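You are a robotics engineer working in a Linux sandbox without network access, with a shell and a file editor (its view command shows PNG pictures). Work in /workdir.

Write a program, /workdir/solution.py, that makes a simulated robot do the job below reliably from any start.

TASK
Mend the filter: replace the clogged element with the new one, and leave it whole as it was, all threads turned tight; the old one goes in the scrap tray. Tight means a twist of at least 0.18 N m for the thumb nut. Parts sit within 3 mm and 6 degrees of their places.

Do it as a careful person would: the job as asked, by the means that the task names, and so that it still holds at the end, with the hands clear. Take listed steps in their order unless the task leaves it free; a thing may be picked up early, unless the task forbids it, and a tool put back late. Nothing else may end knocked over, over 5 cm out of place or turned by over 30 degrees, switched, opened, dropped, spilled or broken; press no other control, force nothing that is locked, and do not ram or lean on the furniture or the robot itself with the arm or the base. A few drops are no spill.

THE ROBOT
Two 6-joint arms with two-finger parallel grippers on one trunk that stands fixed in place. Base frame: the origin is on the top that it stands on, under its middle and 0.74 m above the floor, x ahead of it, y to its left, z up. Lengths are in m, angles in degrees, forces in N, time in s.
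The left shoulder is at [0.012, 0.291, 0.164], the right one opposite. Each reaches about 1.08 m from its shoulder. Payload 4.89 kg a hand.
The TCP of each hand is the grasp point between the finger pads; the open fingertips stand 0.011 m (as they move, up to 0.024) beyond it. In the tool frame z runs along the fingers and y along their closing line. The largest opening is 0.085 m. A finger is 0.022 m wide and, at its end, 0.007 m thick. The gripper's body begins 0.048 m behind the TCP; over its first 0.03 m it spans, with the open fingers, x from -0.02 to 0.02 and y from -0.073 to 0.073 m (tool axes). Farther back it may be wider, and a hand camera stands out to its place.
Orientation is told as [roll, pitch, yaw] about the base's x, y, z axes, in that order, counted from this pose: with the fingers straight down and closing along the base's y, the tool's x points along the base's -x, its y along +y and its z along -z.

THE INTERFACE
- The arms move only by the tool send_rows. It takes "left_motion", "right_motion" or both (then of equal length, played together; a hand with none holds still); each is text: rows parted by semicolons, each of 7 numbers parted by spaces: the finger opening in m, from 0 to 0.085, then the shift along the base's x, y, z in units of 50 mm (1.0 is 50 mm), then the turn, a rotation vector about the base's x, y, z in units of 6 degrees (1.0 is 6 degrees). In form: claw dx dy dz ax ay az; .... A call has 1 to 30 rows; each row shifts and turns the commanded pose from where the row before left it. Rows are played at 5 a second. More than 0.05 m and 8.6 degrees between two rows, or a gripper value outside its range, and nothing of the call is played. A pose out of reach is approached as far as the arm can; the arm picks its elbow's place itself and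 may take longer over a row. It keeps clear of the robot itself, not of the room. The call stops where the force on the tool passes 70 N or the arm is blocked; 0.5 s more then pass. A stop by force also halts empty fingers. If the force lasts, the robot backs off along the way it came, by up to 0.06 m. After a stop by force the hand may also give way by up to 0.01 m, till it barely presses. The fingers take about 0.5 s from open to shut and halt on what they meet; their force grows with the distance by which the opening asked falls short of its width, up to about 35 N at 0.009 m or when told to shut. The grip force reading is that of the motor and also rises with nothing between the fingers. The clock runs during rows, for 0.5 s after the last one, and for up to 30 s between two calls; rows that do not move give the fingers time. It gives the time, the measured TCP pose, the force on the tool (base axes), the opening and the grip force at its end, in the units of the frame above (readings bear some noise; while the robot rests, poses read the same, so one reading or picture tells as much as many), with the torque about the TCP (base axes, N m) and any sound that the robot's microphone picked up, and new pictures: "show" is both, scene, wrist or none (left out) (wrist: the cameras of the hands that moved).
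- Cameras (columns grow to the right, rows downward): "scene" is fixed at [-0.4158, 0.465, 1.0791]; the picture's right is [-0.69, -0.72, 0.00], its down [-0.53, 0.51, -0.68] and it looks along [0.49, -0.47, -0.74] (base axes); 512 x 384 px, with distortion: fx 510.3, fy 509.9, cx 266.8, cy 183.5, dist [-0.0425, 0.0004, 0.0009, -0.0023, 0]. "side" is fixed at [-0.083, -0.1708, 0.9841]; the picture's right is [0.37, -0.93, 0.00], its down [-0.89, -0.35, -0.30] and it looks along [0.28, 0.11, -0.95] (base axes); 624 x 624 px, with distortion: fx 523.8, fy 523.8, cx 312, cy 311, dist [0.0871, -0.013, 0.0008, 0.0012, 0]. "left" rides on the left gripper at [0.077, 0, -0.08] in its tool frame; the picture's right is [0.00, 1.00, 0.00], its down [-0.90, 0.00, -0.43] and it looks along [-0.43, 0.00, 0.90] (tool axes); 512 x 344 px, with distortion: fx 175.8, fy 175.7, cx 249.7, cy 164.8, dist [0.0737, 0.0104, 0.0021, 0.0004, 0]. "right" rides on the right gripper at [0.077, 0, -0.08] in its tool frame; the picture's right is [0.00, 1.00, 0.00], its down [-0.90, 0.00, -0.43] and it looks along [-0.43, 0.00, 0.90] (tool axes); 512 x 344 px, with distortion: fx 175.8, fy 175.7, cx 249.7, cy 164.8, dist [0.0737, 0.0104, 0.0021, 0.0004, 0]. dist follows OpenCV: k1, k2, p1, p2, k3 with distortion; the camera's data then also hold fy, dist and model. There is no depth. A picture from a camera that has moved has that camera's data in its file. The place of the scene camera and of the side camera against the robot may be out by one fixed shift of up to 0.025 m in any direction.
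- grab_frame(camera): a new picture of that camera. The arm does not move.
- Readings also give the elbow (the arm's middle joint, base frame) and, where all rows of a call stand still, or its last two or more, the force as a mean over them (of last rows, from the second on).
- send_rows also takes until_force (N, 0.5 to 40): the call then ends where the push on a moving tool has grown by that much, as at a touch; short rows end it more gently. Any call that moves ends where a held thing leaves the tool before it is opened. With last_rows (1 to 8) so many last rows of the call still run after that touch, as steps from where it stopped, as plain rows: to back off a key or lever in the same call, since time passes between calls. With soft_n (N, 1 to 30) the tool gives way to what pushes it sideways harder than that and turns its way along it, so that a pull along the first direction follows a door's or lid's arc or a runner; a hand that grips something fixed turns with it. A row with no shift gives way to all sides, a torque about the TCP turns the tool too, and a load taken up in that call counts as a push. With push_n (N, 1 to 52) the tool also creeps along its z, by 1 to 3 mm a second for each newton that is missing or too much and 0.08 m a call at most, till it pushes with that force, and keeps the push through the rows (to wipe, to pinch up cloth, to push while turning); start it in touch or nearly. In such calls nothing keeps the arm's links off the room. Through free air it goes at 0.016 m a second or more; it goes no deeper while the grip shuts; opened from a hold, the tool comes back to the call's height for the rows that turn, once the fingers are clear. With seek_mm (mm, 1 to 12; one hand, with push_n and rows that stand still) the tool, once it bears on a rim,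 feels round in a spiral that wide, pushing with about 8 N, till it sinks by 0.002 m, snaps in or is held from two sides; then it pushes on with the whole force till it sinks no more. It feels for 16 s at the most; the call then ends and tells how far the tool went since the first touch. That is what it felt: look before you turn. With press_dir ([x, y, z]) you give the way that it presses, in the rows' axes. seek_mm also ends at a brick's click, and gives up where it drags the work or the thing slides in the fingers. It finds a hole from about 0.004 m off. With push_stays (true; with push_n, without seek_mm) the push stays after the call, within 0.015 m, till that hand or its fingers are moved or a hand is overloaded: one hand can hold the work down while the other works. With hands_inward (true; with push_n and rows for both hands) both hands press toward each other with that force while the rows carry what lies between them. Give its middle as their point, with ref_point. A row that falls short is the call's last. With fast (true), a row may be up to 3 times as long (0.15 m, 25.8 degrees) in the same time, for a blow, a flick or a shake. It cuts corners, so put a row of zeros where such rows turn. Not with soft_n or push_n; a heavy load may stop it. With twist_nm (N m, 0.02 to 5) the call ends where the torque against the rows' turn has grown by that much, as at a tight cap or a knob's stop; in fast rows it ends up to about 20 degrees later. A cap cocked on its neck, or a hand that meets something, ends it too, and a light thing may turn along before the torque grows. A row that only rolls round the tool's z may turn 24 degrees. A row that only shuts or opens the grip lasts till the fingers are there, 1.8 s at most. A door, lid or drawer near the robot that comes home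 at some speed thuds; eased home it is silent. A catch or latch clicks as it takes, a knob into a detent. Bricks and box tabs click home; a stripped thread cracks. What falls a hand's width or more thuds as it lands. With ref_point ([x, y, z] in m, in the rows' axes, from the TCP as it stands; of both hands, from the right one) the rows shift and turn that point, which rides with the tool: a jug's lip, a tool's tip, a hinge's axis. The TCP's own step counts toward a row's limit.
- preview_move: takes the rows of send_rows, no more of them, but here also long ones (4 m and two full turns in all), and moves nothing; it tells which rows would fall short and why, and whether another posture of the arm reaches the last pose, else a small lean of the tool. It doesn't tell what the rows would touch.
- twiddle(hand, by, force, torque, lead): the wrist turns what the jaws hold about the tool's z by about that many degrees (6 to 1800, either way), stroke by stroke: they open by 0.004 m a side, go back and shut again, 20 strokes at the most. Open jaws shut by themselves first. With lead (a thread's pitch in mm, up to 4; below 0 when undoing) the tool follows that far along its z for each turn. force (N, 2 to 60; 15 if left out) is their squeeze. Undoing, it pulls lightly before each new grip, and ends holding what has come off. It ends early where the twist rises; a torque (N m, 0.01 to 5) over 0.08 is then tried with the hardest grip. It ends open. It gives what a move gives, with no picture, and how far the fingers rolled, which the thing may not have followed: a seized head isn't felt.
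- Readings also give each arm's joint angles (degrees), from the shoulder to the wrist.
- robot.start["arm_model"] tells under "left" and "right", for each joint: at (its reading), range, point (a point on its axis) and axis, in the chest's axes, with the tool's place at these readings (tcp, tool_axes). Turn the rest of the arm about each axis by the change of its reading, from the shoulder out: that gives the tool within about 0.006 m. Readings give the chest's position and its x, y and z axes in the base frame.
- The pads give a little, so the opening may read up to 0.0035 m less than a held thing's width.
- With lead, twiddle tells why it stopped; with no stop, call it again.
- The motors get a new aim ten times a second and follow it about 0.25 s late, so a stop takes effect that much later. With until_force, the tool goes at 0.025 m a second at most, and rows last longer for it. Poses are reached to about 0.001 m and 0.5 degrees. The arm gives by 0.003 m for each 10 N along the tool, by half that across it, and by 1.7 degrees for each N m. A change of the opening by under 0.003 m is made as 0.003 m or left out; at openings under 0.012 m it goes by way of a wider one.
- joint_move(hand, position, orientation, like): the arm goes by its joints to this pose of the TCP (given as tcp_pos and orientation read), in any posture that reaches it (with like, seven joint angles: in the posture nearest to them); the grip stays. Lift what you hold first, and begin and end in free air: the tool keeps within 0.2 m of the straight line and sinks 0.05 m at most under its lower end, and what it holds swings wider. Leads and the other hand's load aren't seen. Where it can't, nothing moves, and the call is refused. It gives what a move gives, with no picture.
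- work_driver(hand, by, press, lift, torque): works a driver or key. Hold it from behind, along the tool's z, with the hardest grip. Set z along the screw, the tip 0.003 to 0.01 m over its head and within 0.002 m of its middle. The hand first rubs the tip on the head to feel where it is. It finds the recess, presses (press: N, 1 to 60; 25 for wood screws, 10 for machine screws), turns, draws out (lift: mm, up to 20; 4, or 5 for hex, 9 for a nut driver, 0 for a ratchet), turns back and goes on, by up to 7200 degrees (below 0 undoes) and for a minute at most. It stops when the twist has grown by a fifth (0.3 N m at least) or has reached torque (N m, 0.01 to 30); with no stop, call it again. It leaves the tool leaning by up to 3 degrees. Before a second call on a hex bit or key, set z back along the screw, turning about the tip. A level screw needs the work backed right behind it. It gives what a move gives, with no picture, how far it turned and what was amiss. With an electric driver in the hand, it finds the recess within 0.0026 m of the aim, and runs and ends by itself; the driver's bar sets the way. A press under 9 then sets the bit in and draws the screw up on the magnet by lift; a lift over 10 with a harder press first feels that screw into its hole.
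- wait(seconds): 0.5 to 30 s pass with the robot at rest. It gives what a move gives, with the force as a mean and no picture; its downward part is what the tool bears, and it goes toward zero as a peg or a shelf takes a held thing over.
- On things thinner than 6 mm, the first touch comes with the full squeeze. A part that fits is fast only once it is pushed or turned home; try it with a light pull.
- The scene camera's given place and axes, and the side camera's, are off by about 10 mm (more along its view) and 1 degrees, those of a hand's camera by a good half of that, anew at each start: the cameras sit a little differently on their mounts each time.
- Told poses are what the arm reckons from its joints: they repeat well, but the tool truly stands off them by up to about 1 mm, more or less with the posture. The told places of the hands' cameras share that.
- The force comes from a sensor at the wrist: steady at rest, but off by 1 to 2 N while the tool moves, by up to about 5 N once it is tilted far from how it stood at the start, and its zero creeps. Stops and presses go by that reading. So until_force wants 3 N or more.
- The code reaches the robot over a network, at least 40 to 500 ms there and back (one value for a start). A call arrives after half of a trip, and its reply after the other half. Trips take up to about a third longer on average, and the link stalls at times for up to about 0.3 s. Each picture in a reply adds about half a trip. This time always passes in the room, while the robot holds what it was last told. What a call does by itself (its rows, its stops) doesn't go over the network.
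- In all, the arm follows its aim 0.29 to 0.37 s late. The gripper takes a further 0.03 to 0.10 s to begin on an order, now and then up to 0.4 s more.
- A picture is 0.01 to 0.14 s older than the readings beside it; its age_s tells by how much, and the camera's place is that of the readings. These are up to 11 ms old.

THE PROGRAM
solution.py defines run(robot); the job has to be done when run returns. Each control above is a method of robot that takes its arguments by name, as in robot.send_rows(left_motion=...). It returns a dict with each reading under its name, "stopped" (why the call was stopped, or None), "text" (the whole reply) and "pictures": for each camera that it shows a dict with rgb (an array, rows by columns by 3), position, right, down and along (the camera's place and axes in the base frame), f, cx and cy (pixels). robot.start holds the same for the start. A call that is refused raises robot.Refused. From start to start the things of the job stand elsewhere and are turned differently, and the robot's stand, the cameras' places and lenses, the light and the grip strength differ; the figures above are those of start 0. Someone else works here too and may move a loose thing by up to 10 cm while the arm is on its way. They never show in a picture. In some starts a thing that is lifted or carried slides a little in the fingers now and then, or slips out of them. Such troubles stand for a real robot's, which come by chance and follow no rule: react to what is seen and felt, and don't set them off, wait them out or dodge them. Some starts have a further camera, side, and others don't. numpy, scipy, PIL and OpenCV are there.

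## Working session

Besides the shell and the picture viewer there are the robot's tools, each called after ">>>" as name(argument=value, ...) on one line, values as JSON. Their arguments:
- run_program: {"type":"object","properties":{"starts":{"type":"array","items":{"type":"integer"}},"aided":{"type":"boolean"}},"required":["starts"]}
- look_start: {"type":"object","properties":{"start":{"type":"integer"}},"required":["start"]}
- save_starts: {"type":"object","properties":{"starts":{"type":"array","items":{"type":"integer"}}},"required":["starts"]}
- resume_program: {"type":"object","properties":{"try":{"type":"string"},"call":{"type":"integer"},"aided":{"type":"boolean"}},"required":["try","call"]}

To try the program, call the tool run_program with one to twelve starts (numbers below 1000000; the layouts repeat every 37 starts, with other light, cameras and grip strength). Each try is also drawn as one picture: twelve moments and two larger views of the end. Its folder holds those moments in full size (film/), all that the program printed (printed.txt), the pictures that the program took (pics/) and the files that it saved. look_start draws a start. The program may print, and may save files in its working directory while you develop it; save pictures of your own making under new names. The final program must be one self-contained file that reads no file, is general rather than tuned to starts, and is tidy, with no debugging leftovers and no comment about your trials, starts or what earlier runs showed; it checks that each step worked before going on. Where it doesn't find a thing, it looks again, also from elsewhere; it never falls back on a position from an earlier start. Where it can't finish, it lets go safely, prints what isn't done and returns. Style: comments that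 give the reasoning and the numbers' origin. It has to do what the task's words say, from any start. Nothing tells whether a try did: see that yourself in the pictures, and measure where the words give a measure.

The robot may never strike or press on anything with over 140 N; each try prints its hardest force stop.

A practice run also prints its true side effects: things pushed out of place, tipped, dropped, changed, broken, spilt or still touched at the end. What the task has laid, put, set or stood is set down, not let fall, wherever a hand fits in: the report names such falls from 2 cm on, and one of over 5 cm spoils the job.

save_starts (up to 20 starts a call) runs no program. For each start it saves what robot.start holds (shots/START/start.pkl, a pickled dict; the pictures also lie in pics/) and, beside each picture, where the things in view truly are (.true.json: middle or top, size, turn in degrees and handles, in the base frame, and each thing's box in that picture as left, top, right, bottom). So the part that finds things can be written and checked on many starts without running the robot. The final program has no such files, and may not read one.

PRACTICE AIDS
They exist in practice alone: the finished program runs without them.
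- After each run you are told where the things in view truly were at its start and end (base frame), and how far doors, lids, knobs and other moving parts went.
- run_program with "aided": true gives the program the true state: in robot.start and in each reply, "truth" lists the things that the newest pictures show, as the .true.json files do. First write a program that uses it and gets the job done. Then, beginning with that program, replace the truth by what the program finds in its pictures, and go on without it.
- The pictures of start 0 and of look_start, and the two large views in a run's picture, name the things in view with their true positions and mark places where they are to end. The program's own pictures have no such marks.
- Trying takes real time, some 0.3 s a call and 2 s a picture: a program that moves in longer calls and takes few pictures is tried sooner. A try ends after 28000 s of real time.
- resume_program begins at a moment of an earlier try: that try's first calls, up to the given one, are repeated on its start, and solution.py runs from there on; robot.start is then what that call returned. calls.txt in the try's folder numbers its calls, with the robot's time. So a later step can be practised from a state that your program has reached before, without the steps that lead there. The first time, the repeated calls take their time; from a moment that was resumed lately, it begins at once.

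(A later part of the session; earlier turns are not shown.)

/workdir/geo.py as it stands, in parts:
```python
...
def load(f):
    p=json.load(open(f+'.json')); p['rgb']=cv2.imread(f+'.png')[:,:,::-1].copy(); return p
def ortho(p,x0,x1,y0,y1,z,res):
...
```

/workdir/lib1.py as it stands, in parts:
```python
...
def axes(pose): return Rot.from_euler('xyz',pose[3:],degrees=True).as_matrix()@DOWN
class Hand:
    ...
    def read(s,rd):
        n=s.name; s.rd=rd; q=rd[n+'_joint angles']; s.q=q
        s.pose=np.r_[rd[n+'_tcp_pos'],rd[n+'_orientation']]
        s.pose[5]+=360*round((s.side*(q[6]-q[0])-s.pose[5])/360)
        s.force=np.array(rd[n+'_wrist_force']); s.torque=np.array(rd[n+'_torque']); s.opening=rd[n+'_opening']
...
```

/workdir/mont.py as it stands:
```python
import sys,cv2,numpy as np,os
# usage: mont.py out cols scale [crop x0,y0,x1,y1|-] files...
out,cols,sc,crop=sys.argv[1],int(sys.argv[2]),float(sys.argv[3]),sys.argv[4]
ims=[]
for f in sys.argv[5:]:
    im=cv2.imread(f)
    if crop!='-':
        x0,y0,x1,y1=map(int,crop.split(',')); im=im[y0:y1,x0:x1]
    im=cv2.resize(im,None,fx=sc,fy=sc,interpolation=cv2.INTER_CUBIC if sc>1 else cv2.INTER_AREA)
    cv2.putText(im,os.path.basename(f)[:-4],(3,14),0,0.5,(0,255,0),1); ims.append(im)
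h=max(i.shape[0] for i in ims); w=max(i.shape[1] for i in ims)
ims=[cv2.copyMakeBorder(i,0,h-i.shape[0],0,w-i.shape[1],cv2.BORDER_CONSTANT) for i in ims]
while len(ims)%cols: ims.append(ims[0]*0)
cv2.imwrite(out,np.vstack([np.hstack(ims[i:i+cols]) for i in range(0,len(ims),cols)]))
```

View /workdir/v/a.png

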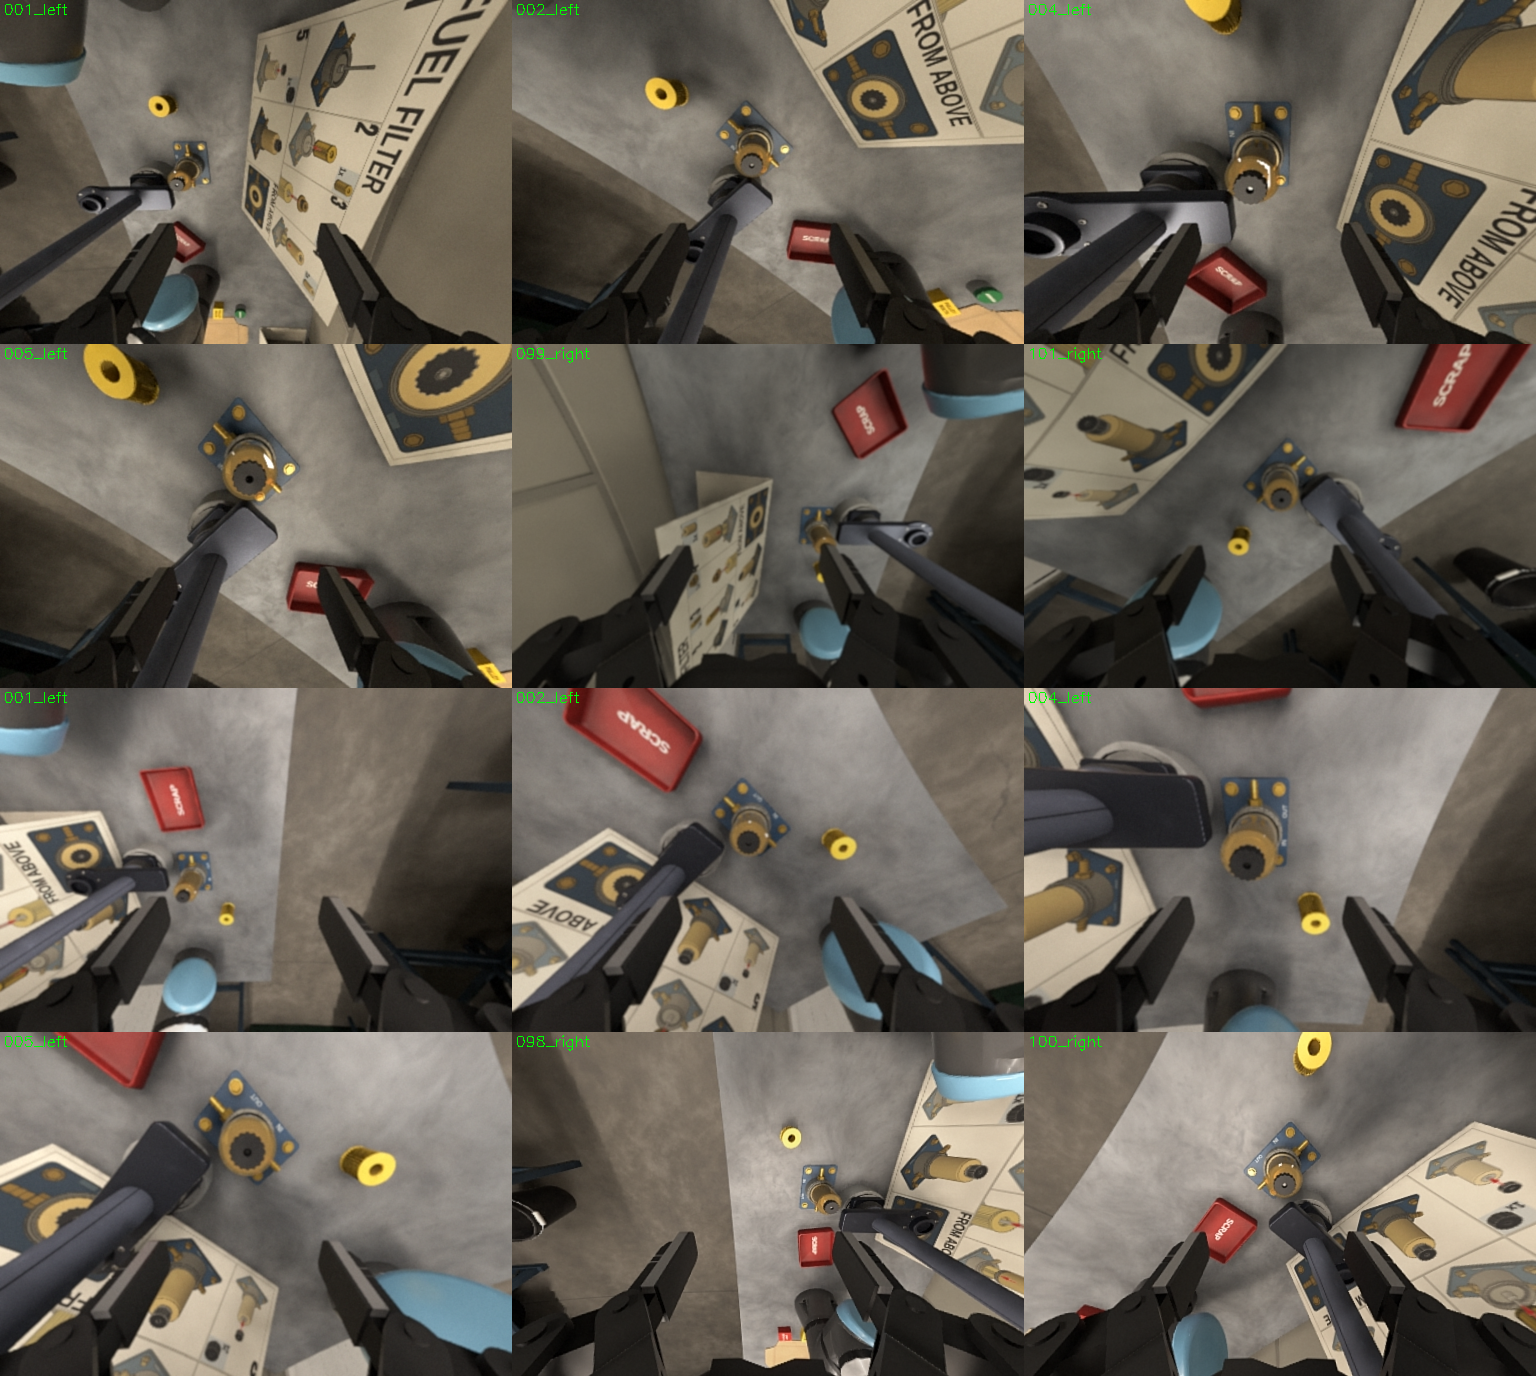

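View /workdir/v/b.png

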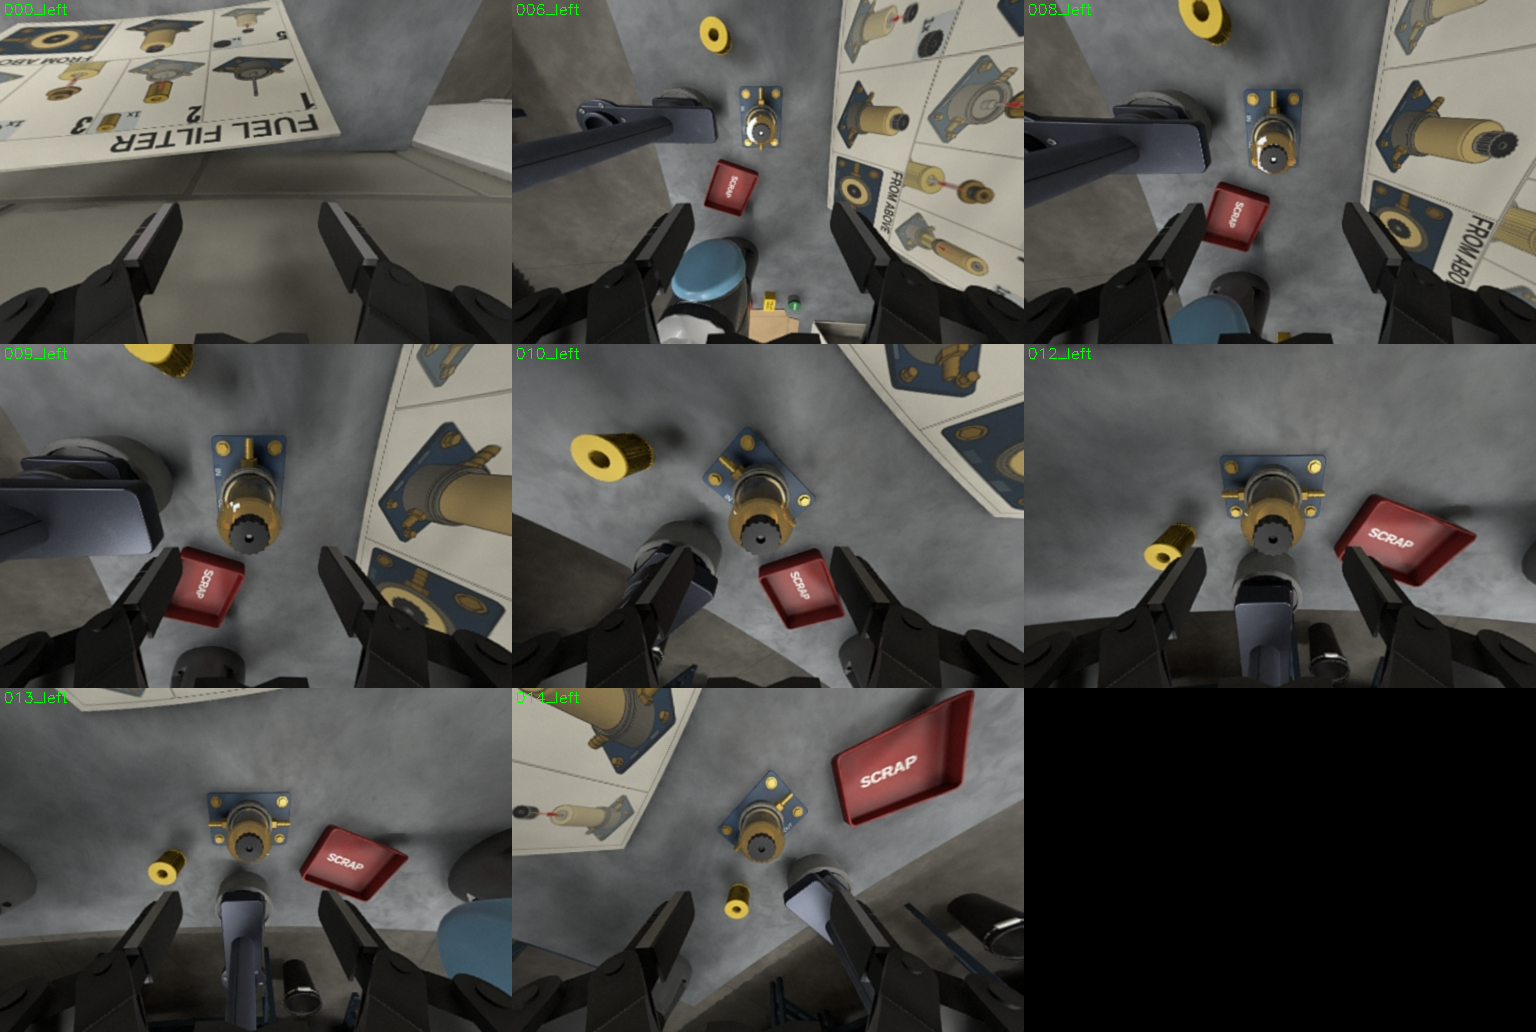

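```bash
cd /workdir; python3 mont.py v/a.png 6 0.5 - $(for s in 0 5 6 7 8 11 13 14 17 18 20 21 23 24 25 29 31 36; do echo shots/$s/pics/000_scene.png; done); python3 - <<'E'
import sys; sys.path.insert(0,'/workdir')
from geo import *
ims=[]
for f in ['runs/011_start3/pics/004_left','runs/011_start3/pics/005_left','runs/011_start3/pics/101_right','runs/011_start6/pics/004_left','runs/011_start6/pics/100_right','runs/004_start0/pics/009_left']:
    p=load(f); im=ortho(p,-0.05,0.15,-0.1,0.1,0.106,0.0005)
    for x in (0,0.05,0.074,0.1): cv2.line(im,(0,int((0.15-x)/0.0005)),(399,int((0.15-x)/0.0005)),(0,255,0),1)
    for y in (-0.027,0,0.027): cv2.line(im,(int((0.1-y)/0.0005),0),(int((0.1-y)/0.0005),399),(0,255,0),1)
    ims.append(cv2.convertScaleAbs(im,alpha=1.6))
cv2.imwrite('v/b.png',np.vstack([np.hstack(ims[:3]),np.hstack(ims[3:])])[:,:,::-1])
E
```

```text
(no output)
```

View /workdir/v/a.png

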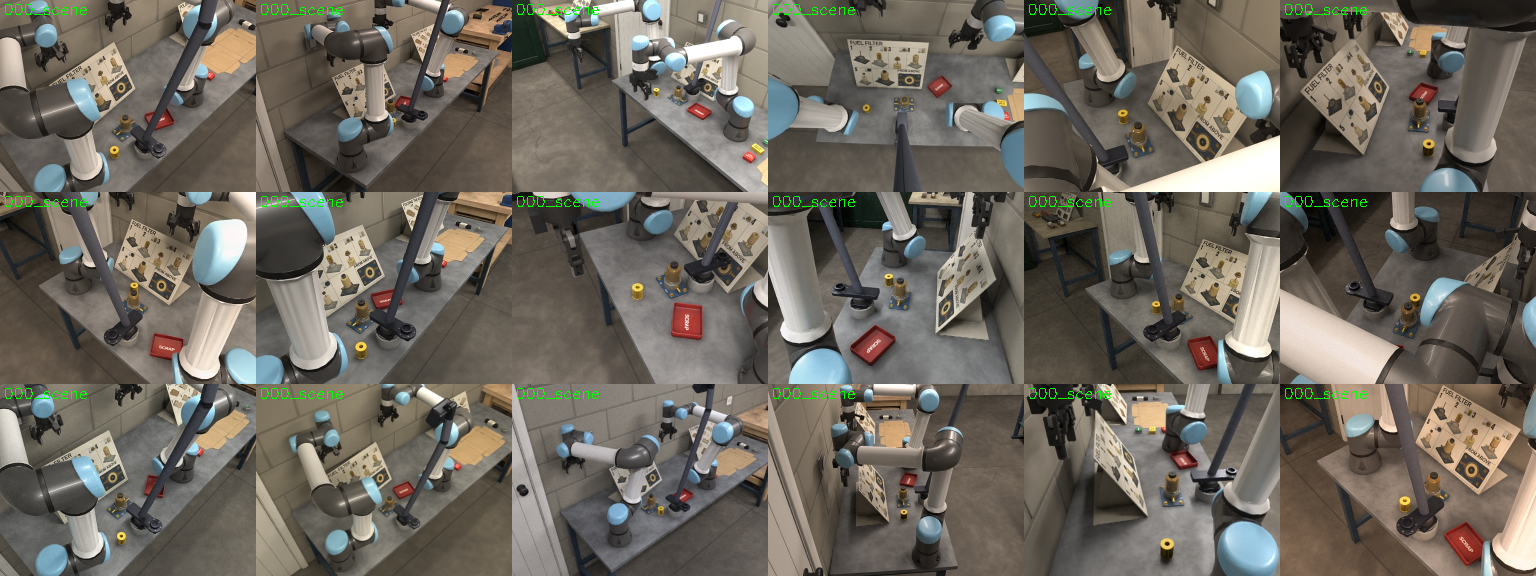

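View /workdir/v/b.png

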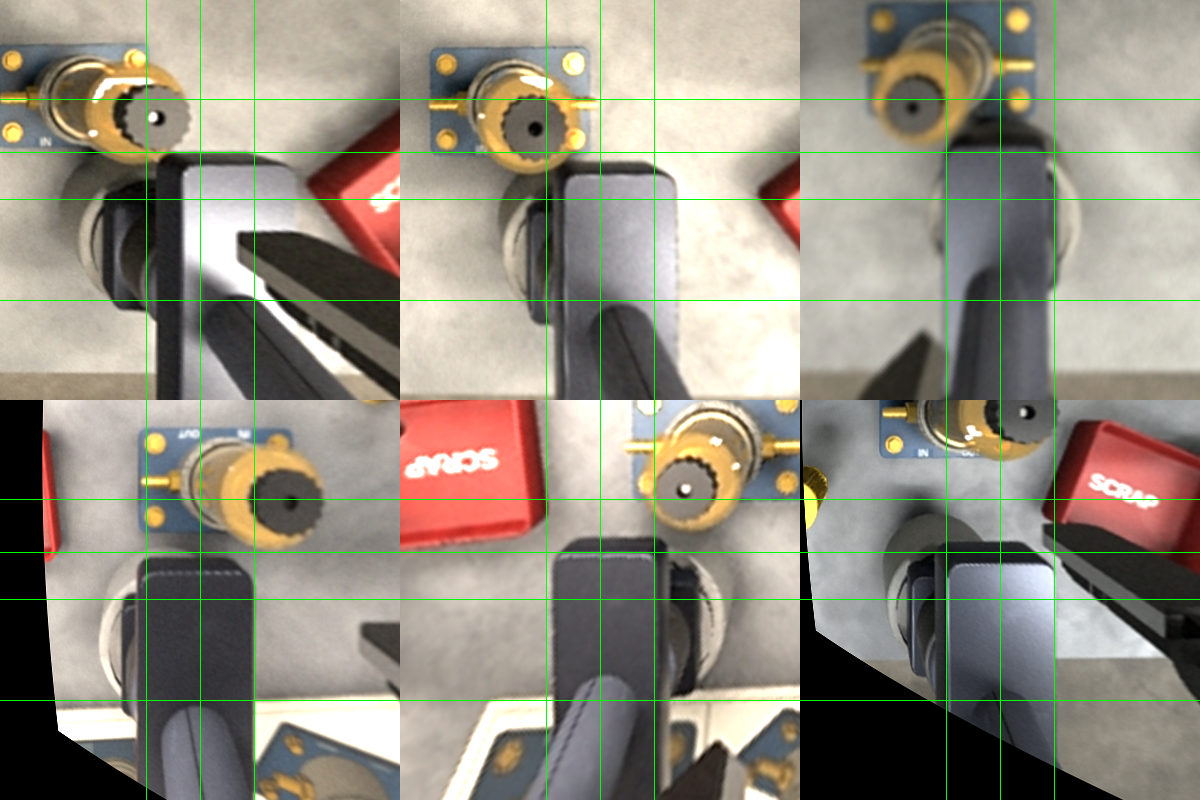

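```bash
mkdir -p /workdir/src; cd /workdir; cat > src/a_geom.py <<'E'
import itertools
from dataclasses import dataclass

import cv2
import numpy as np
from scipy import ndimage, optimize
from scipy.spatial.transform import Rotation

# ---------------------------------------------------------------------------------------------
# Sizes. Metres, degrees and newtons in the base frame; the bench top is z = 0.
# A pose is [x, y, z, roll, pitch, yaw] of the TCP, as the robot tells it.
# ---------------------------------------------------------------------------------------------


@dataclass(frozen=True)
class Part:
    """A round part that sits on the filter's stud."""
    name: str
    radius: float   # outer radius
    height: float
    home: float     # height of its top when it sits in its place on the filter
    width: float    # diameter where the fingers take it
    bite: float     # how far below its top the fingertips reach


# The stack from the top down. The bites give the pads a hold without touching the part below.
NUT = Part('thumb nut', 0.015, 0.015, 0.1112, 0.030, 0.012)
BOWL = Part('bowl', 0.0265, 0.0645, 0.0965, 0.053, 0.016)
SEAT = Part('spring seat', 0.015, 0.012, 0.092, 0.019, 0.008)
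OLD = Part('clogged element', 0.020, 0.048, 0.080, 0.040, 0.016)
NEW = Part('new element', 0.020, 0.048, 0.080, 0.040, 0.016)

STUD_TOP = 0.108
PLATE = np.array([0.04, 0.06])          # half sizes of the filter's blue base plate
TRAY = np.array([0.065, 0.05])          # half sizes of the scrap tray, over its walls
TRAY_RIM, TRAY_FLOOR, TRAY_WALL = 0.026, 0.004, 0.006
CARD_DEPTH, CARD_WIDTH, CARD_TOP = 0.0965, 0.21, 0.265   # the tent-shaped leaflet (half sizes)

# The arm's lengths, from robot.start["arm_model"].
SHOULDER = np.array([0.06, 0.42, 0.164])
UPPER_ARM, FOREARM, WRIST_ASIDE, WRIST_AHEAD, WRIST_UP = 0.425, 0.392, 0.134, 0.1, 0.242
FOLDED = 0.16       # the elbow's stop keeps the wrist at least this far from the shoulder
ROLL_LIMIT = 170    # the last joint ends at 175 degrees
UP = np.array([0.0, 0.0, 1.0])

AMPLE = 0.025       # a clearance beyond which more is not worth a detour
SCANT = 0.003       # the least clearance at which a move is still made


def pose_at(xy, z, yaw, pitch=0.0):
    return np.array([xy[0], xy[1], z, 0.0, pitch, yaw])


def tool_axes(poses):
    """The tool's axes, as columns, at one pose or at many."""
    turn = Rotation.from_euler('xyz', np.asarray(poses)[..., 3:], degrees=True)
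    return turn.as_matrix() * [-1, 1, -1]


def heading(degrees):
    return np.array([np.cos(np.radians(degrees)), np.sin(np.radians(degrees))])


def into(points, frame):
    """The xy of points in the frame (x, y, turn) of a thing that stands on the bench."""
    c, s = heading(frame[2])
    return (points[..., :2] - frame[:2]) @ np.array([[c, -s], [s, c]])


def out_of(points, frame):
    c, s = heading(frame[2])
    return np.asarray(points) @ np.array([[c, s], [-s, c]]) + frame[:2]


def tip_reach(opening):
    """How far the fingertips stand beyond the TCP: their linkage swings forward as it shuts."""
    return np.interp(opening, [0, 0.018, 0.03, 0.04, 0.053, 0.07, 0.085],
                     [0.0244, 0.0244, 0.0237, 0.0226, 0.0205, 0.0165, 0.011])


def grip_height(part, top):
    """The TCP's height for holding a part whose top lies at the given height."""
    return top - part.bite + tip_reach(part.width)


# ---------------------------------------------------------------------------------------------
# Keeping clear. The robot minds only its own links, so the arm is modelled as a set of balls
# and everything round it by its distance function.
# ---------------------------------------------------------------------------------------------


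def rod_distance(points, a, b):
    along = np.sum((points - a) * (b - a), -1) / np.sum((b - a) ** 2, -1)
    return np.linalg.norm(points - a - np.clip(along, 0, 1)[..., None] * (b - a), axis=-1)


def block_distance(*excess):
    """Distance from a block, given how far the points lie outside it along each of its axes."""
    excess = np.stack(excess)
    return np.linalg.norm(np.maximum(excess, 0), axis=0) + np.minimum(excess.max(0), 0)


def post_distance(points, xy, radius, top):
    return block_distance(np.linalg.norm(points[..., :2] - xy, axis=-1) - radius,
                          points[..., 2] - top)


def box_distance(points, frame, half, top):
    flat = np.abs(into(points, frame)) - half
    return block_distance(flat[..., 0], flat[..., 1], points[..., 2] - top)


def card_distance(points, frame):
    """Distance from the leaflet, a tent whose ridge runs along its frame's y."""
    across, along = np.moveaxis(np.abs(into(points, frame)), -1, 0)
    section = np.stack([across, points[..., 2]], -1)
    slope = rod_distance(section, np.array([CARD_DEPTH, 0]), np.array([0, CARD_TOP]))
    inside = across / CARD_DEPTH + points[..., 2] / CARD_TOP < 1
    return block_distance(np.where(inside, -slope, slope), along - CARD_WIDTH)


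def mast_distance(points):
    """Distance from the robot's own camera mast: its foot, its bracket and its leaning pole."""
    foot = post_distance(points, np.zeros(2), 0.053, 0.09)
    bracket = box_distance(points, np.array([-0.03, 0, 0]), [0.096, 0.021], 0.102) - 0.005
    pole = rod_distance(points, np.array([0.01, 0, 0.1]), np.array([-0.1, 0, 0.75])) - 0.022
    return np.minimum(np.minimum(foot, bracket), pole)


def arm_rods(side, poses):
    """The arm's links as rods (end, end, radius), and how well each pose lies within reach."""
    fingers = tool_axes(poses)[:, :, 2]
    wrist = poses[:, :3] - WRIST_UP * fingers
    shoulder = np.tile(SHOULDER * [1, side, 1], (len(poses), 1))
    dx, dy = (wrist - shoulder)[:, :2].T
    swing = np.arctan2(dy, dx) + side * np.arcsin(np.minimum(WRIST_ASIDE / np.hypot(dx, dy), 1))
    ahead = np.c_[np.cos(swing), np.sin(swing), 0 * swing]
    inward = side * np.cross(ahead, UP)
    link = side * np.cross(inward, fingers)
    link /= np.linalg.norm(link, axis=1, keepdims=True)
    cuff = wrist - WRIST_AHEAD * link - WRIST_ASIDE * inward
    far, high = np.sum((cuff - shoulder) * ahead, 1), (cuff - shoulder)[:, 2]
    span = np.hypot(far, high)
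    bend = (UPPER_ARM ** 2 + span ** 2 - FOREARM ** 2) / (2 * UPPER_ARM * span)
    lean = np.arctan2(far, high) - np.arccos(np.clip(bend, -1, 1))
    elbow = shoulder + UPPER_ARM * (np.sin(lean)[:, None] * ahead + np.cos(lean)[:, None] * UP)
    rods = [(shoulder - 0.16 * UP, shoulder + 0.02 * UP, 0.065),
            (shoulder + 0.04 * inward, shoulder + 0.155 * inward, 0.06),
            (shoulder + 0.138 * inward, elbow + 0.138 * inward, 0.052),
            (elbow + 0.02 * inward, elbow + 0.15 * inward, 0.058),
            (elbow, cuff, 0.043),
            (cuff - 0.013 * inward, cuff + WRIST_ASIDE * inward, 0.042),
            (cuff + WRIST_ASIDE * inward, wrist + 0.01 * link, 0.042),
            (wrist - 0.02 * fingers, wrist + 0.15 * fingers, 0.044)]
    roll = side * (poses[:, 5] - np.degrees(swing))
    within = (span > FOLDED) & (span < UPPER_ARM + FOREARM - 0.02) & (np.abs(roll) < ROLL_LIMIT)
    return rods, within


def hand_balls(opening, load):
    """Rows [x, y, z, radius] in the tool's frame for the fingers, their links and the camera."""
    tip, half = tip_reach(opening), opening / 2
    finger = [[x, half + r - 0.001, tip - back, r] for x in (-0.007, 0, 0.007)
              for back, r in ((0.004, 0.005), (0.013, 0.005), (0.022, 0.006), (0.032, 0.007))]
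    finger += [[0, half + 0.011, tip - 0.045, 0.014], [0, half + 0.02, tip - 0.055, 0.015],
               [0, 0.6 * half + 0.031, -0.058, 0.02], [0, 0.3 * half + 0.04, -0.08, 0.022]]
    balls = finger + [[x, -y, z, r] for x, y, z, r in finger]
    balls += [[0.082, 0, -0.09, 0.032], [0.05, 0, -0.125, 0.025]]
    if load:
        top = tip_reach(load.width) - load.bite
        rim = (load.radius - 0.004) * heading(np.arange(0, 360, 30)).T
        balls += [[x, y, z, 0.004] for x, y in rim
                  for z in np.linspace(top + 0.004, top + load.height - 0.004, 5)]
    return np.array(balls)


class Bench:
    """What stands on the bench, as far as it is known."""

    def __init__(self):
        self.card = self.tray = self.plate = None   # frames (x, y, turn)
        self.standing = {}                          # loose parts: part -> xy
        self.stack_top = NUT.home

    def distance(self, points, ignore=()):
        gaps = [mast_distance(points)]
        if self.card is not None:
            gaps.append(card_distance(points, self.card) - 0.004)   # its place is less sure
        if self.tray is not None and 'tray' not in ignore:
            gaps.append(box_distance(points, self.tray, TRAY, TRAY_RIM))
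        if self.plate is not None and 'filter' not in ignore:
            gaps.append(box_distance(points, self.plate, PLATE + 0.003, 0.028))
            gaps.append(post_distance(points, self.plate[:2], BOWL.radius, self.stack_top))
        gaps += [post_distance(points, xy, part.radius, part.height)
                 for part, xy in self.standing.items() if part not in ignore]
        return np.min(gaps, 0)

    def clearance(self, side, poses, opening, other, load=None, ignore=()):
        """The room round one arm at each pose, the other arm being at the pose `other`."""
        poses = np.atleast_2d(poses)
        rods, within = arm_rods(side, poses)
        balls = hand_balls(opening, load)
        hand = poses[:, None, :3] + np.einsum('nij,bj->nbi', tool_axes(poses), balls[:, :3])
        links = [np.linspace(a, b, 9, axis=1) for a, b, _ in rods[1:]]
        points = np.concatenate([hand] + links, 1)
        radii = np.r_[balls[:, 3], np.repeat([r for _, _, r in rods[1:]], 9)]
        gaps = self.distance(points, ignore)
        # The robot stops short of its own links by about a centimetre.
        for a, b, r in arm_rods(-side, other[None])[0]:
            gaps = np.minimum(gaps, rod_distance(points, a, b) - r - 0.01)
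        gaps = np.minimum(gaps, np.linalg.norm(points - other[:3] - 0.05 * UP, axis=-1) - 0.12)
        for a, b, r in rods[:3]:
            own = rod_distance(hand, a[:, None], b[:, None]) - r - 0.01
            gaps[:, :len(balls)] = np.minimum(gaps[:, :len(balls)], own)
        return np.where(within, (gaps - radii).min(1), -1.0)


def between(*poses, step=0.012, turn=8):
    """Poses close together along the straight legs through the given ones."""
    legs = [np.array(poses[:1])]
    for a, b in zip(poses, poses[1:]):
        count = max(np.linalg.norm(b[:3] - a[:3]) / step, np.abs(b[3:] - a[3:]).max() / turn)
        legs.append(np.linspace(a, b, int(count) + 2)[1:])
    return np.concatenate(legs)
E
cat > truth.py <<'E'
import json,glob,numpy as np
def layout(s):
    th={}
    for f in glob.glob(f'/workdir/shots/{s%37}/pics/*.true.json'):
        for t in json.load(open(f))['things']: th.setdefault(t['name'],{}).update(t)
    return th
E
cat > feas.py <<'E'
exec(open('src/a_geom.py').read())
from truth import layout
import time
def look(side): return pose_at([0.25,side*0.16],0.36,-side*90)
def swing_path(side,az):
    # az: azimuth outward of the TCP about own base
    b=SHOULDER[:2]*[1,side]
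    P=[look(side)]
    for a in np.linspace(-54,az,int((az+54)/12)+2):
        r=np.interp(a,[-54,-30,20,70],[0.32,0.3,0.3,0.45]); z=np.interp(a,[-54,0],[0.4,0.5])
        P.append(pose_at(b+r*heading(side*a),z,side*(a-36)))
    return P
for s in range(37):
    th=layout(s); B=Bench()
    c=th.get('filter leaflet'); 
    if c: B.card=np.r_[c['centre'][:2],c['yaw']+90]
    F=np.array(th['thumb nut']['centre'][:2]); B.plate=np.r_[F,0]
    E=np.array(th['new element']['centre'][:2]); B.standing[NEW]=E
    t=th.get('scrap tray',{'top':[0.1,-0.2],'yaw':-90}); B.tray=np.r_[t['top'][:2],t['yaw']]
    park={}; azs={}
    for side in (1,-1):
        for az in (70,40,10,-20,-54):
            P=swing_path(side,az)
            if B.clearance(side,between(*P),0.04,look(-side)).min()>0.012: break
        park[side]=P[-1]; azs[side]=az
    out=f'{s:2d} park {azs[1]},{azs[-1]} '
    for side in (1,-1):
        yaws=-side*np.arange(30,260,10)
        def col(xy,z,g,ign,load=None):
            P=np.array([pose_at(xy,zz,y) for y in yaws for zz in np.linspace(z,0.2,6)])
            return B.clearance(side,P,g,park[-side],load,ign).reshape(len(yaws),-1).min(1)
        n=col(F,grip_height(NUT,NUT.home),0.04,['filter'])
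        ok=yaws[n>0.006]
        out+=f"| {'LR'[side<0]} nut {ok.min() if len(ok) else 0:4d}..{ok.max() if len(ok) else 0:4d} n{len(ok):2d}"
        out+=f" bowl {col(F,grip_height(BOWL,BOWL.home),0.07,['filter']).max()*1000:4.0f} old {col(F,grip_height(OLD,OLD.home),0.056,['filter']).max()*1000:4.0f}"
        out+=f" new {col(E,grip_height(NEW,NEW.height),0.06,[NEW]).max()*1000:5.0f} tray {col(B.tray[:2],grip_height(NEW,NEW.height+0.004),0.056,['tray']).max()*1000:5.0f} "
    print(out)
E
time python3 feas.py
```

```text
 0 park 70,70 | L nut -230.. -30 n21 bowl   62 old   60 new    54 tray    41 | R nut   30.. 220 n20 bowl   62 old   60 new    11 tray    73 
 1 park -20,70 | L nut -190..-100 n 7 bowl   21 old   18 new    35 tray   -10 | R nut   60.. 230 n 7 bowl   16 old   12 new   -16 tray    67 
 2 park 70,70 | L nut -230.. -30 n21 bowl   57 old   52 new    25 tray    55 | R nut   30.. 220 n20 bowl   57 old   52 new   -16 tray    77 
 3 park 70,70 | L nut -190..-100 n10 bowl   34 old   29 new -1000 tray    71 | R nut   60.. 230 n10 bowl   34 old   29 new    47 tray -1000 
 4 park 70,70 | L nut -230.. -30 n21 bowl   54 old   50 new    29 tray    47 | R nut   30.. 220 n20 bowl   54 old   50 new    13 tray    77 
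 5 park 70,70 | L nut -230.. -30 n21 bowl   60 old   55 new    10 tray    58 | R nut   30.. 220 n20 bowl   60 old   55 new    -0 tray    74 
 6 park 70,70 | L nut -230.. -50 n19 bowl   41 old   36 new    71 tray    94 | R nut   30.. 230 n21 bowl   41 old   36 new    77 tray    38 
 7 park 70,70 | L nut -230.. -30 n21 bowl   55 old   52 new -1000 tray   -10 | R nut   30.. 220 n20 bowl   55 old   52 new    88 tray    75 
 8 park 70,70 | L nut -220.. -30 n20 bowl   89 old   81 new -1000 tray    76 | R nut   30.. 230 n21 bowl   69 old   66 new    45 tray    94 
 9 park 70,70 | L nut -230.. -30 n21 bowl   60 old   58 new -1000 tray    67 | R nut   30.. 220 n20 bowl   60 old   58 new    48 tray -1000 
10 park 70,70 | L nut -190..-100 n10 bowl   34 old   29 new -1000 tray    74 | R nut   60.. 230 n10 bowl   34 old   29 new    69 tray -1000 
11 park 70,70 | L nut -230.. -30 n21 bowl   62 old   60 new    76 tray    85 | R nut   30.. 220 n20 bowl   62 old   60 new    41 tray    82 
12 park 70,70 | L nut -230.. -30 n21 bowl   62 old   59 new    38 tray    60 | R nut   30.. 220 n20 bowl   62 old   59 new   -17 tray -1000 
13 park 70,70 | L nut -220.. -30 n20 bowl   90 old   81 new    20 tray    31 | R nut   30.. 230 n21 bowl   69 old   66 new    20 tray    79 
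14 park 70,70 | L nut -230.. -30 n21 bowl   62 old   60 new    45 tray    72 | R nut   30.. 220 n20 bowl   62 old   60 new   -24 tray    80 
15 park 70,70 | L nut -230.. -30 n21 bowl   62 old   60 new -1000 tray     4 | R nut   30.. 220 n20 bowl   62 old   60 new    62 tray -1000 
16 park 70,70 | L nut -230.. -30 n21 bowl   62 old   60 new    97 tray    63 | R nut   30.. 220 n20 bowl   62 old   60 new    87 tray    73 
17 park 70,70 | L nut -230.. -50 n19 bowl   41 old   36 new    79 tray   101 | R nut   30.. 230 n21 bowl   41 old   36 new    79 tray    74 
18 park 70,70 | L nut -220.. -30 n20 bowl   79 old   77 new -1000 tray    50 | R nut   30.. 230 n21 bowl   69 old   66 new    32 tray    81 
19 park 70,70 | L nut -230.. -30 n21 bowl   62 old   60 new    66 tray    40 | R nut   30.. 220 n20 bowl   62 old   60 new    34 tray    73 
20 park 70,70 | L nut -220.. -30 n20 bowl   62 old   58 new    29 tray     8 | R nut   30.. 230 n21 bowl   62 old   58 new    17 tray    73 
21 park 70,70 | L nut -230.. -30 n21 bowl   49 old   45 new    21 tray    56 | R nut   30.. 220 n20 bowl   49 old   45 new     9 tray    77 
22 park 70,70 | L nut -220.. -30 n20 bowl   89 old   81 new    59 tray    57 | R nut   30.. 230 n21 bowl   69 old   66 new    17 tray    66 
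23 park 70,70 | L nut -230.. -30 n21 bowl   55 old   52 new    43 tray    77 | R nut   30.. 220 n20 bowl   55 old   52 new   -38 tray -1000 
24 park 70,70 | L nut -230.. -30 n21 bowl   62 old   60 new    80 tray    75 | R nut   30.. 220 n20 bowl   62 old   60 new    63 tray    92 
25 park 70,70 | L nut -220.. -30 n20 bowl   73 old   63 new    13 tray    38 | R nut   30.. 230 n21 bowl   69 old   63 new    -8 tray    82 
26 park 70,70 | L nut -190..-100 n10 bowl   34 old   29 new    24 tray    74 | R nut   60.. 230 n10 bowl   34 old   29 new   -35 tray -1000 
27 park 70,70 | L nut -220.. -30 n20 bowl   75 old   68 new    28 tray    88 | R nut   30.. 230 n21 bowl   68 old   62 new    12 tray    93 
28 park 70,70 | L nut -230.. -30 n21 bowl   62 old   60 new    37 tray    73 | R nut   30.. 220 n20 bowl   62 old   60 new    30 tray    69 
29 park 70,70 | L nut -230.. -30 n21 bowl   55 old   52 new    57 tray    81 | R nut   30.. 220 n20 bowl   55 old   52 new    52 tray -1000 
30 park 70,70 | L nut -230.. -30 n21 bowl   60 old   55 new    77 tray    59 | R nut   30.. 220 n20 bowl   60 old   55 new    57 tray    73 
31 park 70,70 | L nut -230.. -30 n21 bowl   60 old   55 new -1000 tray    37 | R nut   30.. 220 n20 bowl   60 old   55 new     9 tray -1000 
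32 park 70,70 | L nut -220.. -30 n20 bowl   89 old   81 new    50 tray    81 | R nut   30.. 230 n21 bowl   69 old   66 new    32 tray    94 
33 park 70,70 | L nut -230.. -30 n21 bowl   62 old   60 new    52 tray    68 | R nut   30.. 220 n20 bowl   62 old   60 new   -30 tray    72 
34 park 70,70 | L nut -230.. -30 n21 bowl   54 old   51 new    24 tray    22 | R nut   30.. 220 n20 bowl   54 old   51 new   -13 tray    64 
35 park 70,70 | L nut -230.. -30 n21 bowl   62 old   60 new    77 tray    62 | R nut   30.. 220 n20 bowl   62 old   60 new    60 tray    82 
36 park 70,70 | L nut -220.. -30 n20 bowl   87 old   81 new    38 tray    14 | R nut   30.. 230 n21 bowl   69 old   66 new   -39 tray    79 
real	0m6.776s
user	0m6.307s
sys	0m0.508s
```

```bash
cd /workdir; cat > src/c_hand.py <<'E'


# ---------------------------------------------------------------------------------------------
# One arm
# ---------------------------------------------------------------------------------------------


class Unfinished(Exception):
    """The job cannot go on."""


class Hand:
    """Drives one arm to absolute poses, and keeps its latest readings."""

    def __init__(self, robot, name):
        self.robot, self.name = robot, name
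        self.side = 1 if name == 'left' else -1
        self.note(robot.start)
        self.aim = self.pose.copy()     # the commanded pose, from which rows count
        self.grip = 0.085               # the opening asked
        self.load = None                # the part in the fingers
        self.mount = np.zeros(6)        # how its camera truly sits, against what is told
        self.stud = None                # the stud's place as this arm finds it

    def note(self, reply):
        self.pose = np.r_[reply[f'{self.name}_tcp_pos'], reply[f'{self.name}_orientation']]
        # Yaw is told within one turn; the first and last joints say which turn it is.
        joints = reply[f'{self.name}_joint angles']
        self.pose[5] += 360 * round((self.side * (joints[6] - joints[0]) - self.pose[5]) / 360)
        self.force = np.array(reply[f'{self.name}_wrist_force'])
        self.opening = reply[f'{self.name}_opening']

    def rows(self, path, step, turn):
        rows = []
        for a, b in zip(path, path[1:]):
            spin = Rotation.from_matrix(tool_axes(b) @ tool_axes(a).T).magnitude()
            spin = max(np.degrees(spin), abs(b[5] - a[5]))
            count = max(np.linalg.norm(b[:3] - a[:3]) / step, spin / turn, 1)
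            poses = np.linspace(a, b, int(np.ceil(count - 1e-6)) + 1)
            for p, q in zip(poses, poses[1:]):
                twist = Rotation.from_matrix(tool_axes(q) @ tool_axes(p).T).as_rotvec(degrees=True)
                values = [self.grip, *(q[:3] - p[:3]) / 0.05, *twist / 6]
                rows.append(' '.join(f'{value:.5f}' for value in values))
        return rows

    def move(self, *path, grip=None, step=0.04, turn=8, still=0, free=True, **options):
        """Go through the poses. Returns why the move was stopped, or None.

        `free` says that nothing holds the tool off its aim at the end.
        """
        if grip is not None:
            self.grip = grip
        path = [self.aim, *path] + [path[-1] if path else self.aim] * still
        rows = self.rows(path, step, turn)
        for first in range(0, len(rows), 30):
            motion = {f'{self.name}_motion': ';'.join(rows[first:first + 30])}
            reply = self.robot.send_rows(**motion, **options)
            self.note(reply)
            if reply['stopped']:
                break
        error = self.pose - path[-1]
        short = np.abs(error[:3]).max() > (0.004 if free else 0.012) or abs(error[5]) > 8
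        if reply['stopped'] or short or 'push_n' in options:
            # The robot then takes the pose that it has come to as its new aim.
            self.aim = self.pose.copy()
            return reply['stopped'] or ('fell short' if short else None)
        # The robot's own aim drifts a little; part of the error is only the joints' dead band.
        self.aim = path[-1].copy()
        if free:
            self.aim[:3] += 0.4 * error[:3]
        return None

    def at(self, xy=None, z=None, yaw=None):
        """The present aim with the fingers straight down, and with the given parts replaced."""
        return pose_at(self.aim[:2] if xy is None else xy, self.aim[2] if z is None else z,
                       self.aim[5] if yaw is None else yaw)

    def set_grip(self, opening):
        self.move(grip=opening, still=1, free=False)

    def reaches(self, *path):
        """Whether the robot, which knows its own links best, can follow this path."""
        rows = ';'.join(self.rows([self.aim, *path], 0.2, 60))
        return 'fall short' not in self.robot.preview_move(**{f'{self.name}_motion': rows})['text']
E
cat > src/d_job.py <<'E'


class Job:
    def __init__(self, robot):
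        self.robot = robot
        self.hands = [Hand(robot, 'left'), Hand(robot, 'right')]
        self.bench = Bench()
        self.active = None

    def other(self, hand):
        return self.hands[hand is self.hands[0]]

    # ----- getting about -----

    def room(self, hand, poses, opening=None, load=None, ignore=()):
        """Clearance at the poses, with the other arm out of the way."""
        return self.bench.clearance(hand.side, poses, opening or hand.opening,
                                    self.way_aside(self.other(hand))[-1], load, ignore)

    @staticmethod
    def lookout(hand, yaw=90):
        """High over the bench and clear of the leaflet wherever that stands."""
        return pose_at([0.25, hand.side * 0.16], 0.36, -hand.side * yaw)

    def way_aside(self, hand):
        base = SHOULDER[:2] * [1, hand.side]
        bearings = np.arange(-54, 91, 12)
        radii = np.interp(bearings, [-54, -30, 20, 70], [0.32, 0.3, 0.3, 0.45])
        heights = np.interp(bearings, [-54, 0], [0.4, 0.5])
        way = np.array([pose_at(base + r * heading(hand.side * a), z, hand.side * (a - 36))
                        for a, r, z in zip(bearings, radii, heights)])
        room = self.bench.clearance(hand.side, way, 0.085, self.lookout(self.other(hand)))
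        return way[:max(1, np.cumprod(room > 0.015).sum())]

    def go(self, hand, *path, **options):
        """A move through free air, which has to arrive."""
        why = hand.move(*path, **options)
        if why:
            raise Unfinished(f'the {hand.name} arm did not get where it was sent: {why}')

    def travel(self, hand, goal):
        """Go to a pose above the things, as low and as directly as there is room for."""
        start, other = hand.at(), self.other(hand).pose
        ends = self.bench.clearance(hand.side, [start, goal], hand.opening, other, hand.load)
        lowest = max(start[2], goal[2])
        levels = [lowest] + [z for z in (0.14, 0.17, 0.2, 0.26, 0.34) if z > lowest + 0.01]
        yaws = [(start[5] + goal[5]) / 2, -hand.side * 140, -hand.side * 190]
        detours = [None] + sorted(
            itertools.product([0.11, 0.16, 0.21], np.arange(-0.2, 0.21, 0.1), yaws),
            key=lambda v: np.hypot(*(v[:2] - start[:2])) + np.hypot(*(v[:2] - goal[:2])))
        best, best_spare = None, -np.inf
        for via, z in itertools.product(detours, levels):
            path = [pose_at(start, z, start[5]), pose_at(goal, z, goal[5]), goal]
            if via:
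                path.insert(1, pose_at(via, z, via[2]))
            poses = between(start, *path)
            room = self.bench.clearance(hand.side, poses, hand.opening, other, hand.load)
            # Near its ends a way cannot have more room than they have.
            away = [np.linalg.norm(poses[:, :3] - end[:3], axis=1) for end in (start, goal)]
            wanted = np.minimum(AMPLE, np.minimum(ends[0] + 0.1 * away[0], ends[1] + 0.1 * away[1]))
            spare = (room - wanted).min()
            if spare > best_spare and room.min() > min(SCANT, ends.min() - 0.001):
                best, best_spare = path, spare
            if best_spare > -0.002:
                break
        if best is None:
            raise Unfinished(f'the {hand.name} arm has no clear way to {goal[:3].round(3)}')
        self.go(hand, *best, step=0.03 if hand.load else 0.04, still=1)
E
cat > build.sh <<'E'
#!/bin/bash
cd /workdir; cat src/0_*.py src/[a-e]_*.py > core.py 2>/dev/null; true
E
chmod +x build.sh; ./build.sh
cat > solution.py <<'E'
import sys,pickle,json
sys.path.insert(0,'/workdir')
from core import *
def run(robot):
    J=Job(robot); B=J.bench; th={}; shots=[]
    def snap(h,tag):
        rd=robot.grab_frame(camera=h.name)
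        for t in rd.get('truth',[]): th.setdefault(t['name'],{}).update(t)
        p=rd['pictures'][h.name]; shots.append(dict(tag=tag,hand=h.name,pose=h.pose.copy(),opening=h.opening,pic=p))
    for t in robot.start.get('truth',[]): th.setdefault(t['name'],{}).update(t)
    for h in J.hands: shots.append(dict(tag='start',hand=h.name,pose=h.pose.copy(),opening=h.opening,pic=robot.start['pictures'][h.name]))
    print(list(robot.start['pictures']))
    try:
        for h in sorted(J.hands,key=lambda h:h.side*h.pose[1]):
            J.go(h,h.at(h.aim[:2]-[0.03,0],max(0.36,h.aim[2])),J.lookout(h,170),still=1); snap(h,'survey')
            J.go(h,J.lookout(h),turn=20,still=1)
        for h in J.hands: snap(h,'survey')
        c=th.get('filter leaflet')
        if c: B.card=np.r_[c['centre'][:2],c['yaw']+90]
        F=np.array(th['thumb nut']['centre'][:2]); B.plate=np.r_[F,0]
        E=np.array(th['new element']['centre'][:2]); B.standing[NEW]=E
        t=th['scrap tray']; B.tray=np.r_[t['top'][:2],t['yaw']]
        def best(h,xy,z,ign):
            yaws=-h.side*np.arange(30,260,10)
            P=np.array([pose_at(xy,zz,y) for y in yaws for zz in np.linspace(z,0.2,6)])
            c=J.room(h,P,0.056,None,ign).reshape(len(yaws),-1).min(1); i=c.argmax(); return c[i],yaws[i]
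        h=max(J.hands,key=lambda h:best(h,E,0.055,[NEW])[0]); o=J.other(h)
        J.go(o,*J.way_aside(o)); h.set_grip(0.056)
        yaws=-h.side*np.arange(70,231,10)
        ok=yaws[J.room(h,[pose_at(F,0.15,y) for y in yaws],ignore=['filter'])>0.015]; print(h.name,ok.min(),ok.max())
        for z,ys in ((0.21,[ok[0],ok[-1]]),(0.15,[ok[-1],ok[len(ok)//2],ok[0]])):
            for y in ys: J.travel(h,pose_at(F,z,y)); snap(h,'nut')
        c,y=best(h,E,0.055,[NEW]); J.travel(h,pose_at(E,0.1,y)); snap(h,'new')
        c,y=best(h,B.tray[:2],0.059,['tray'])
        if c>0.005: J.travel(h,pose_at(B.tray[:2],0.15,y)); snap(h,'tray')
    finally:
        pickle.dump(dict(truth=th,shots=shots),open('data.pkl','wb'))
E
```

```text
(no output)
```

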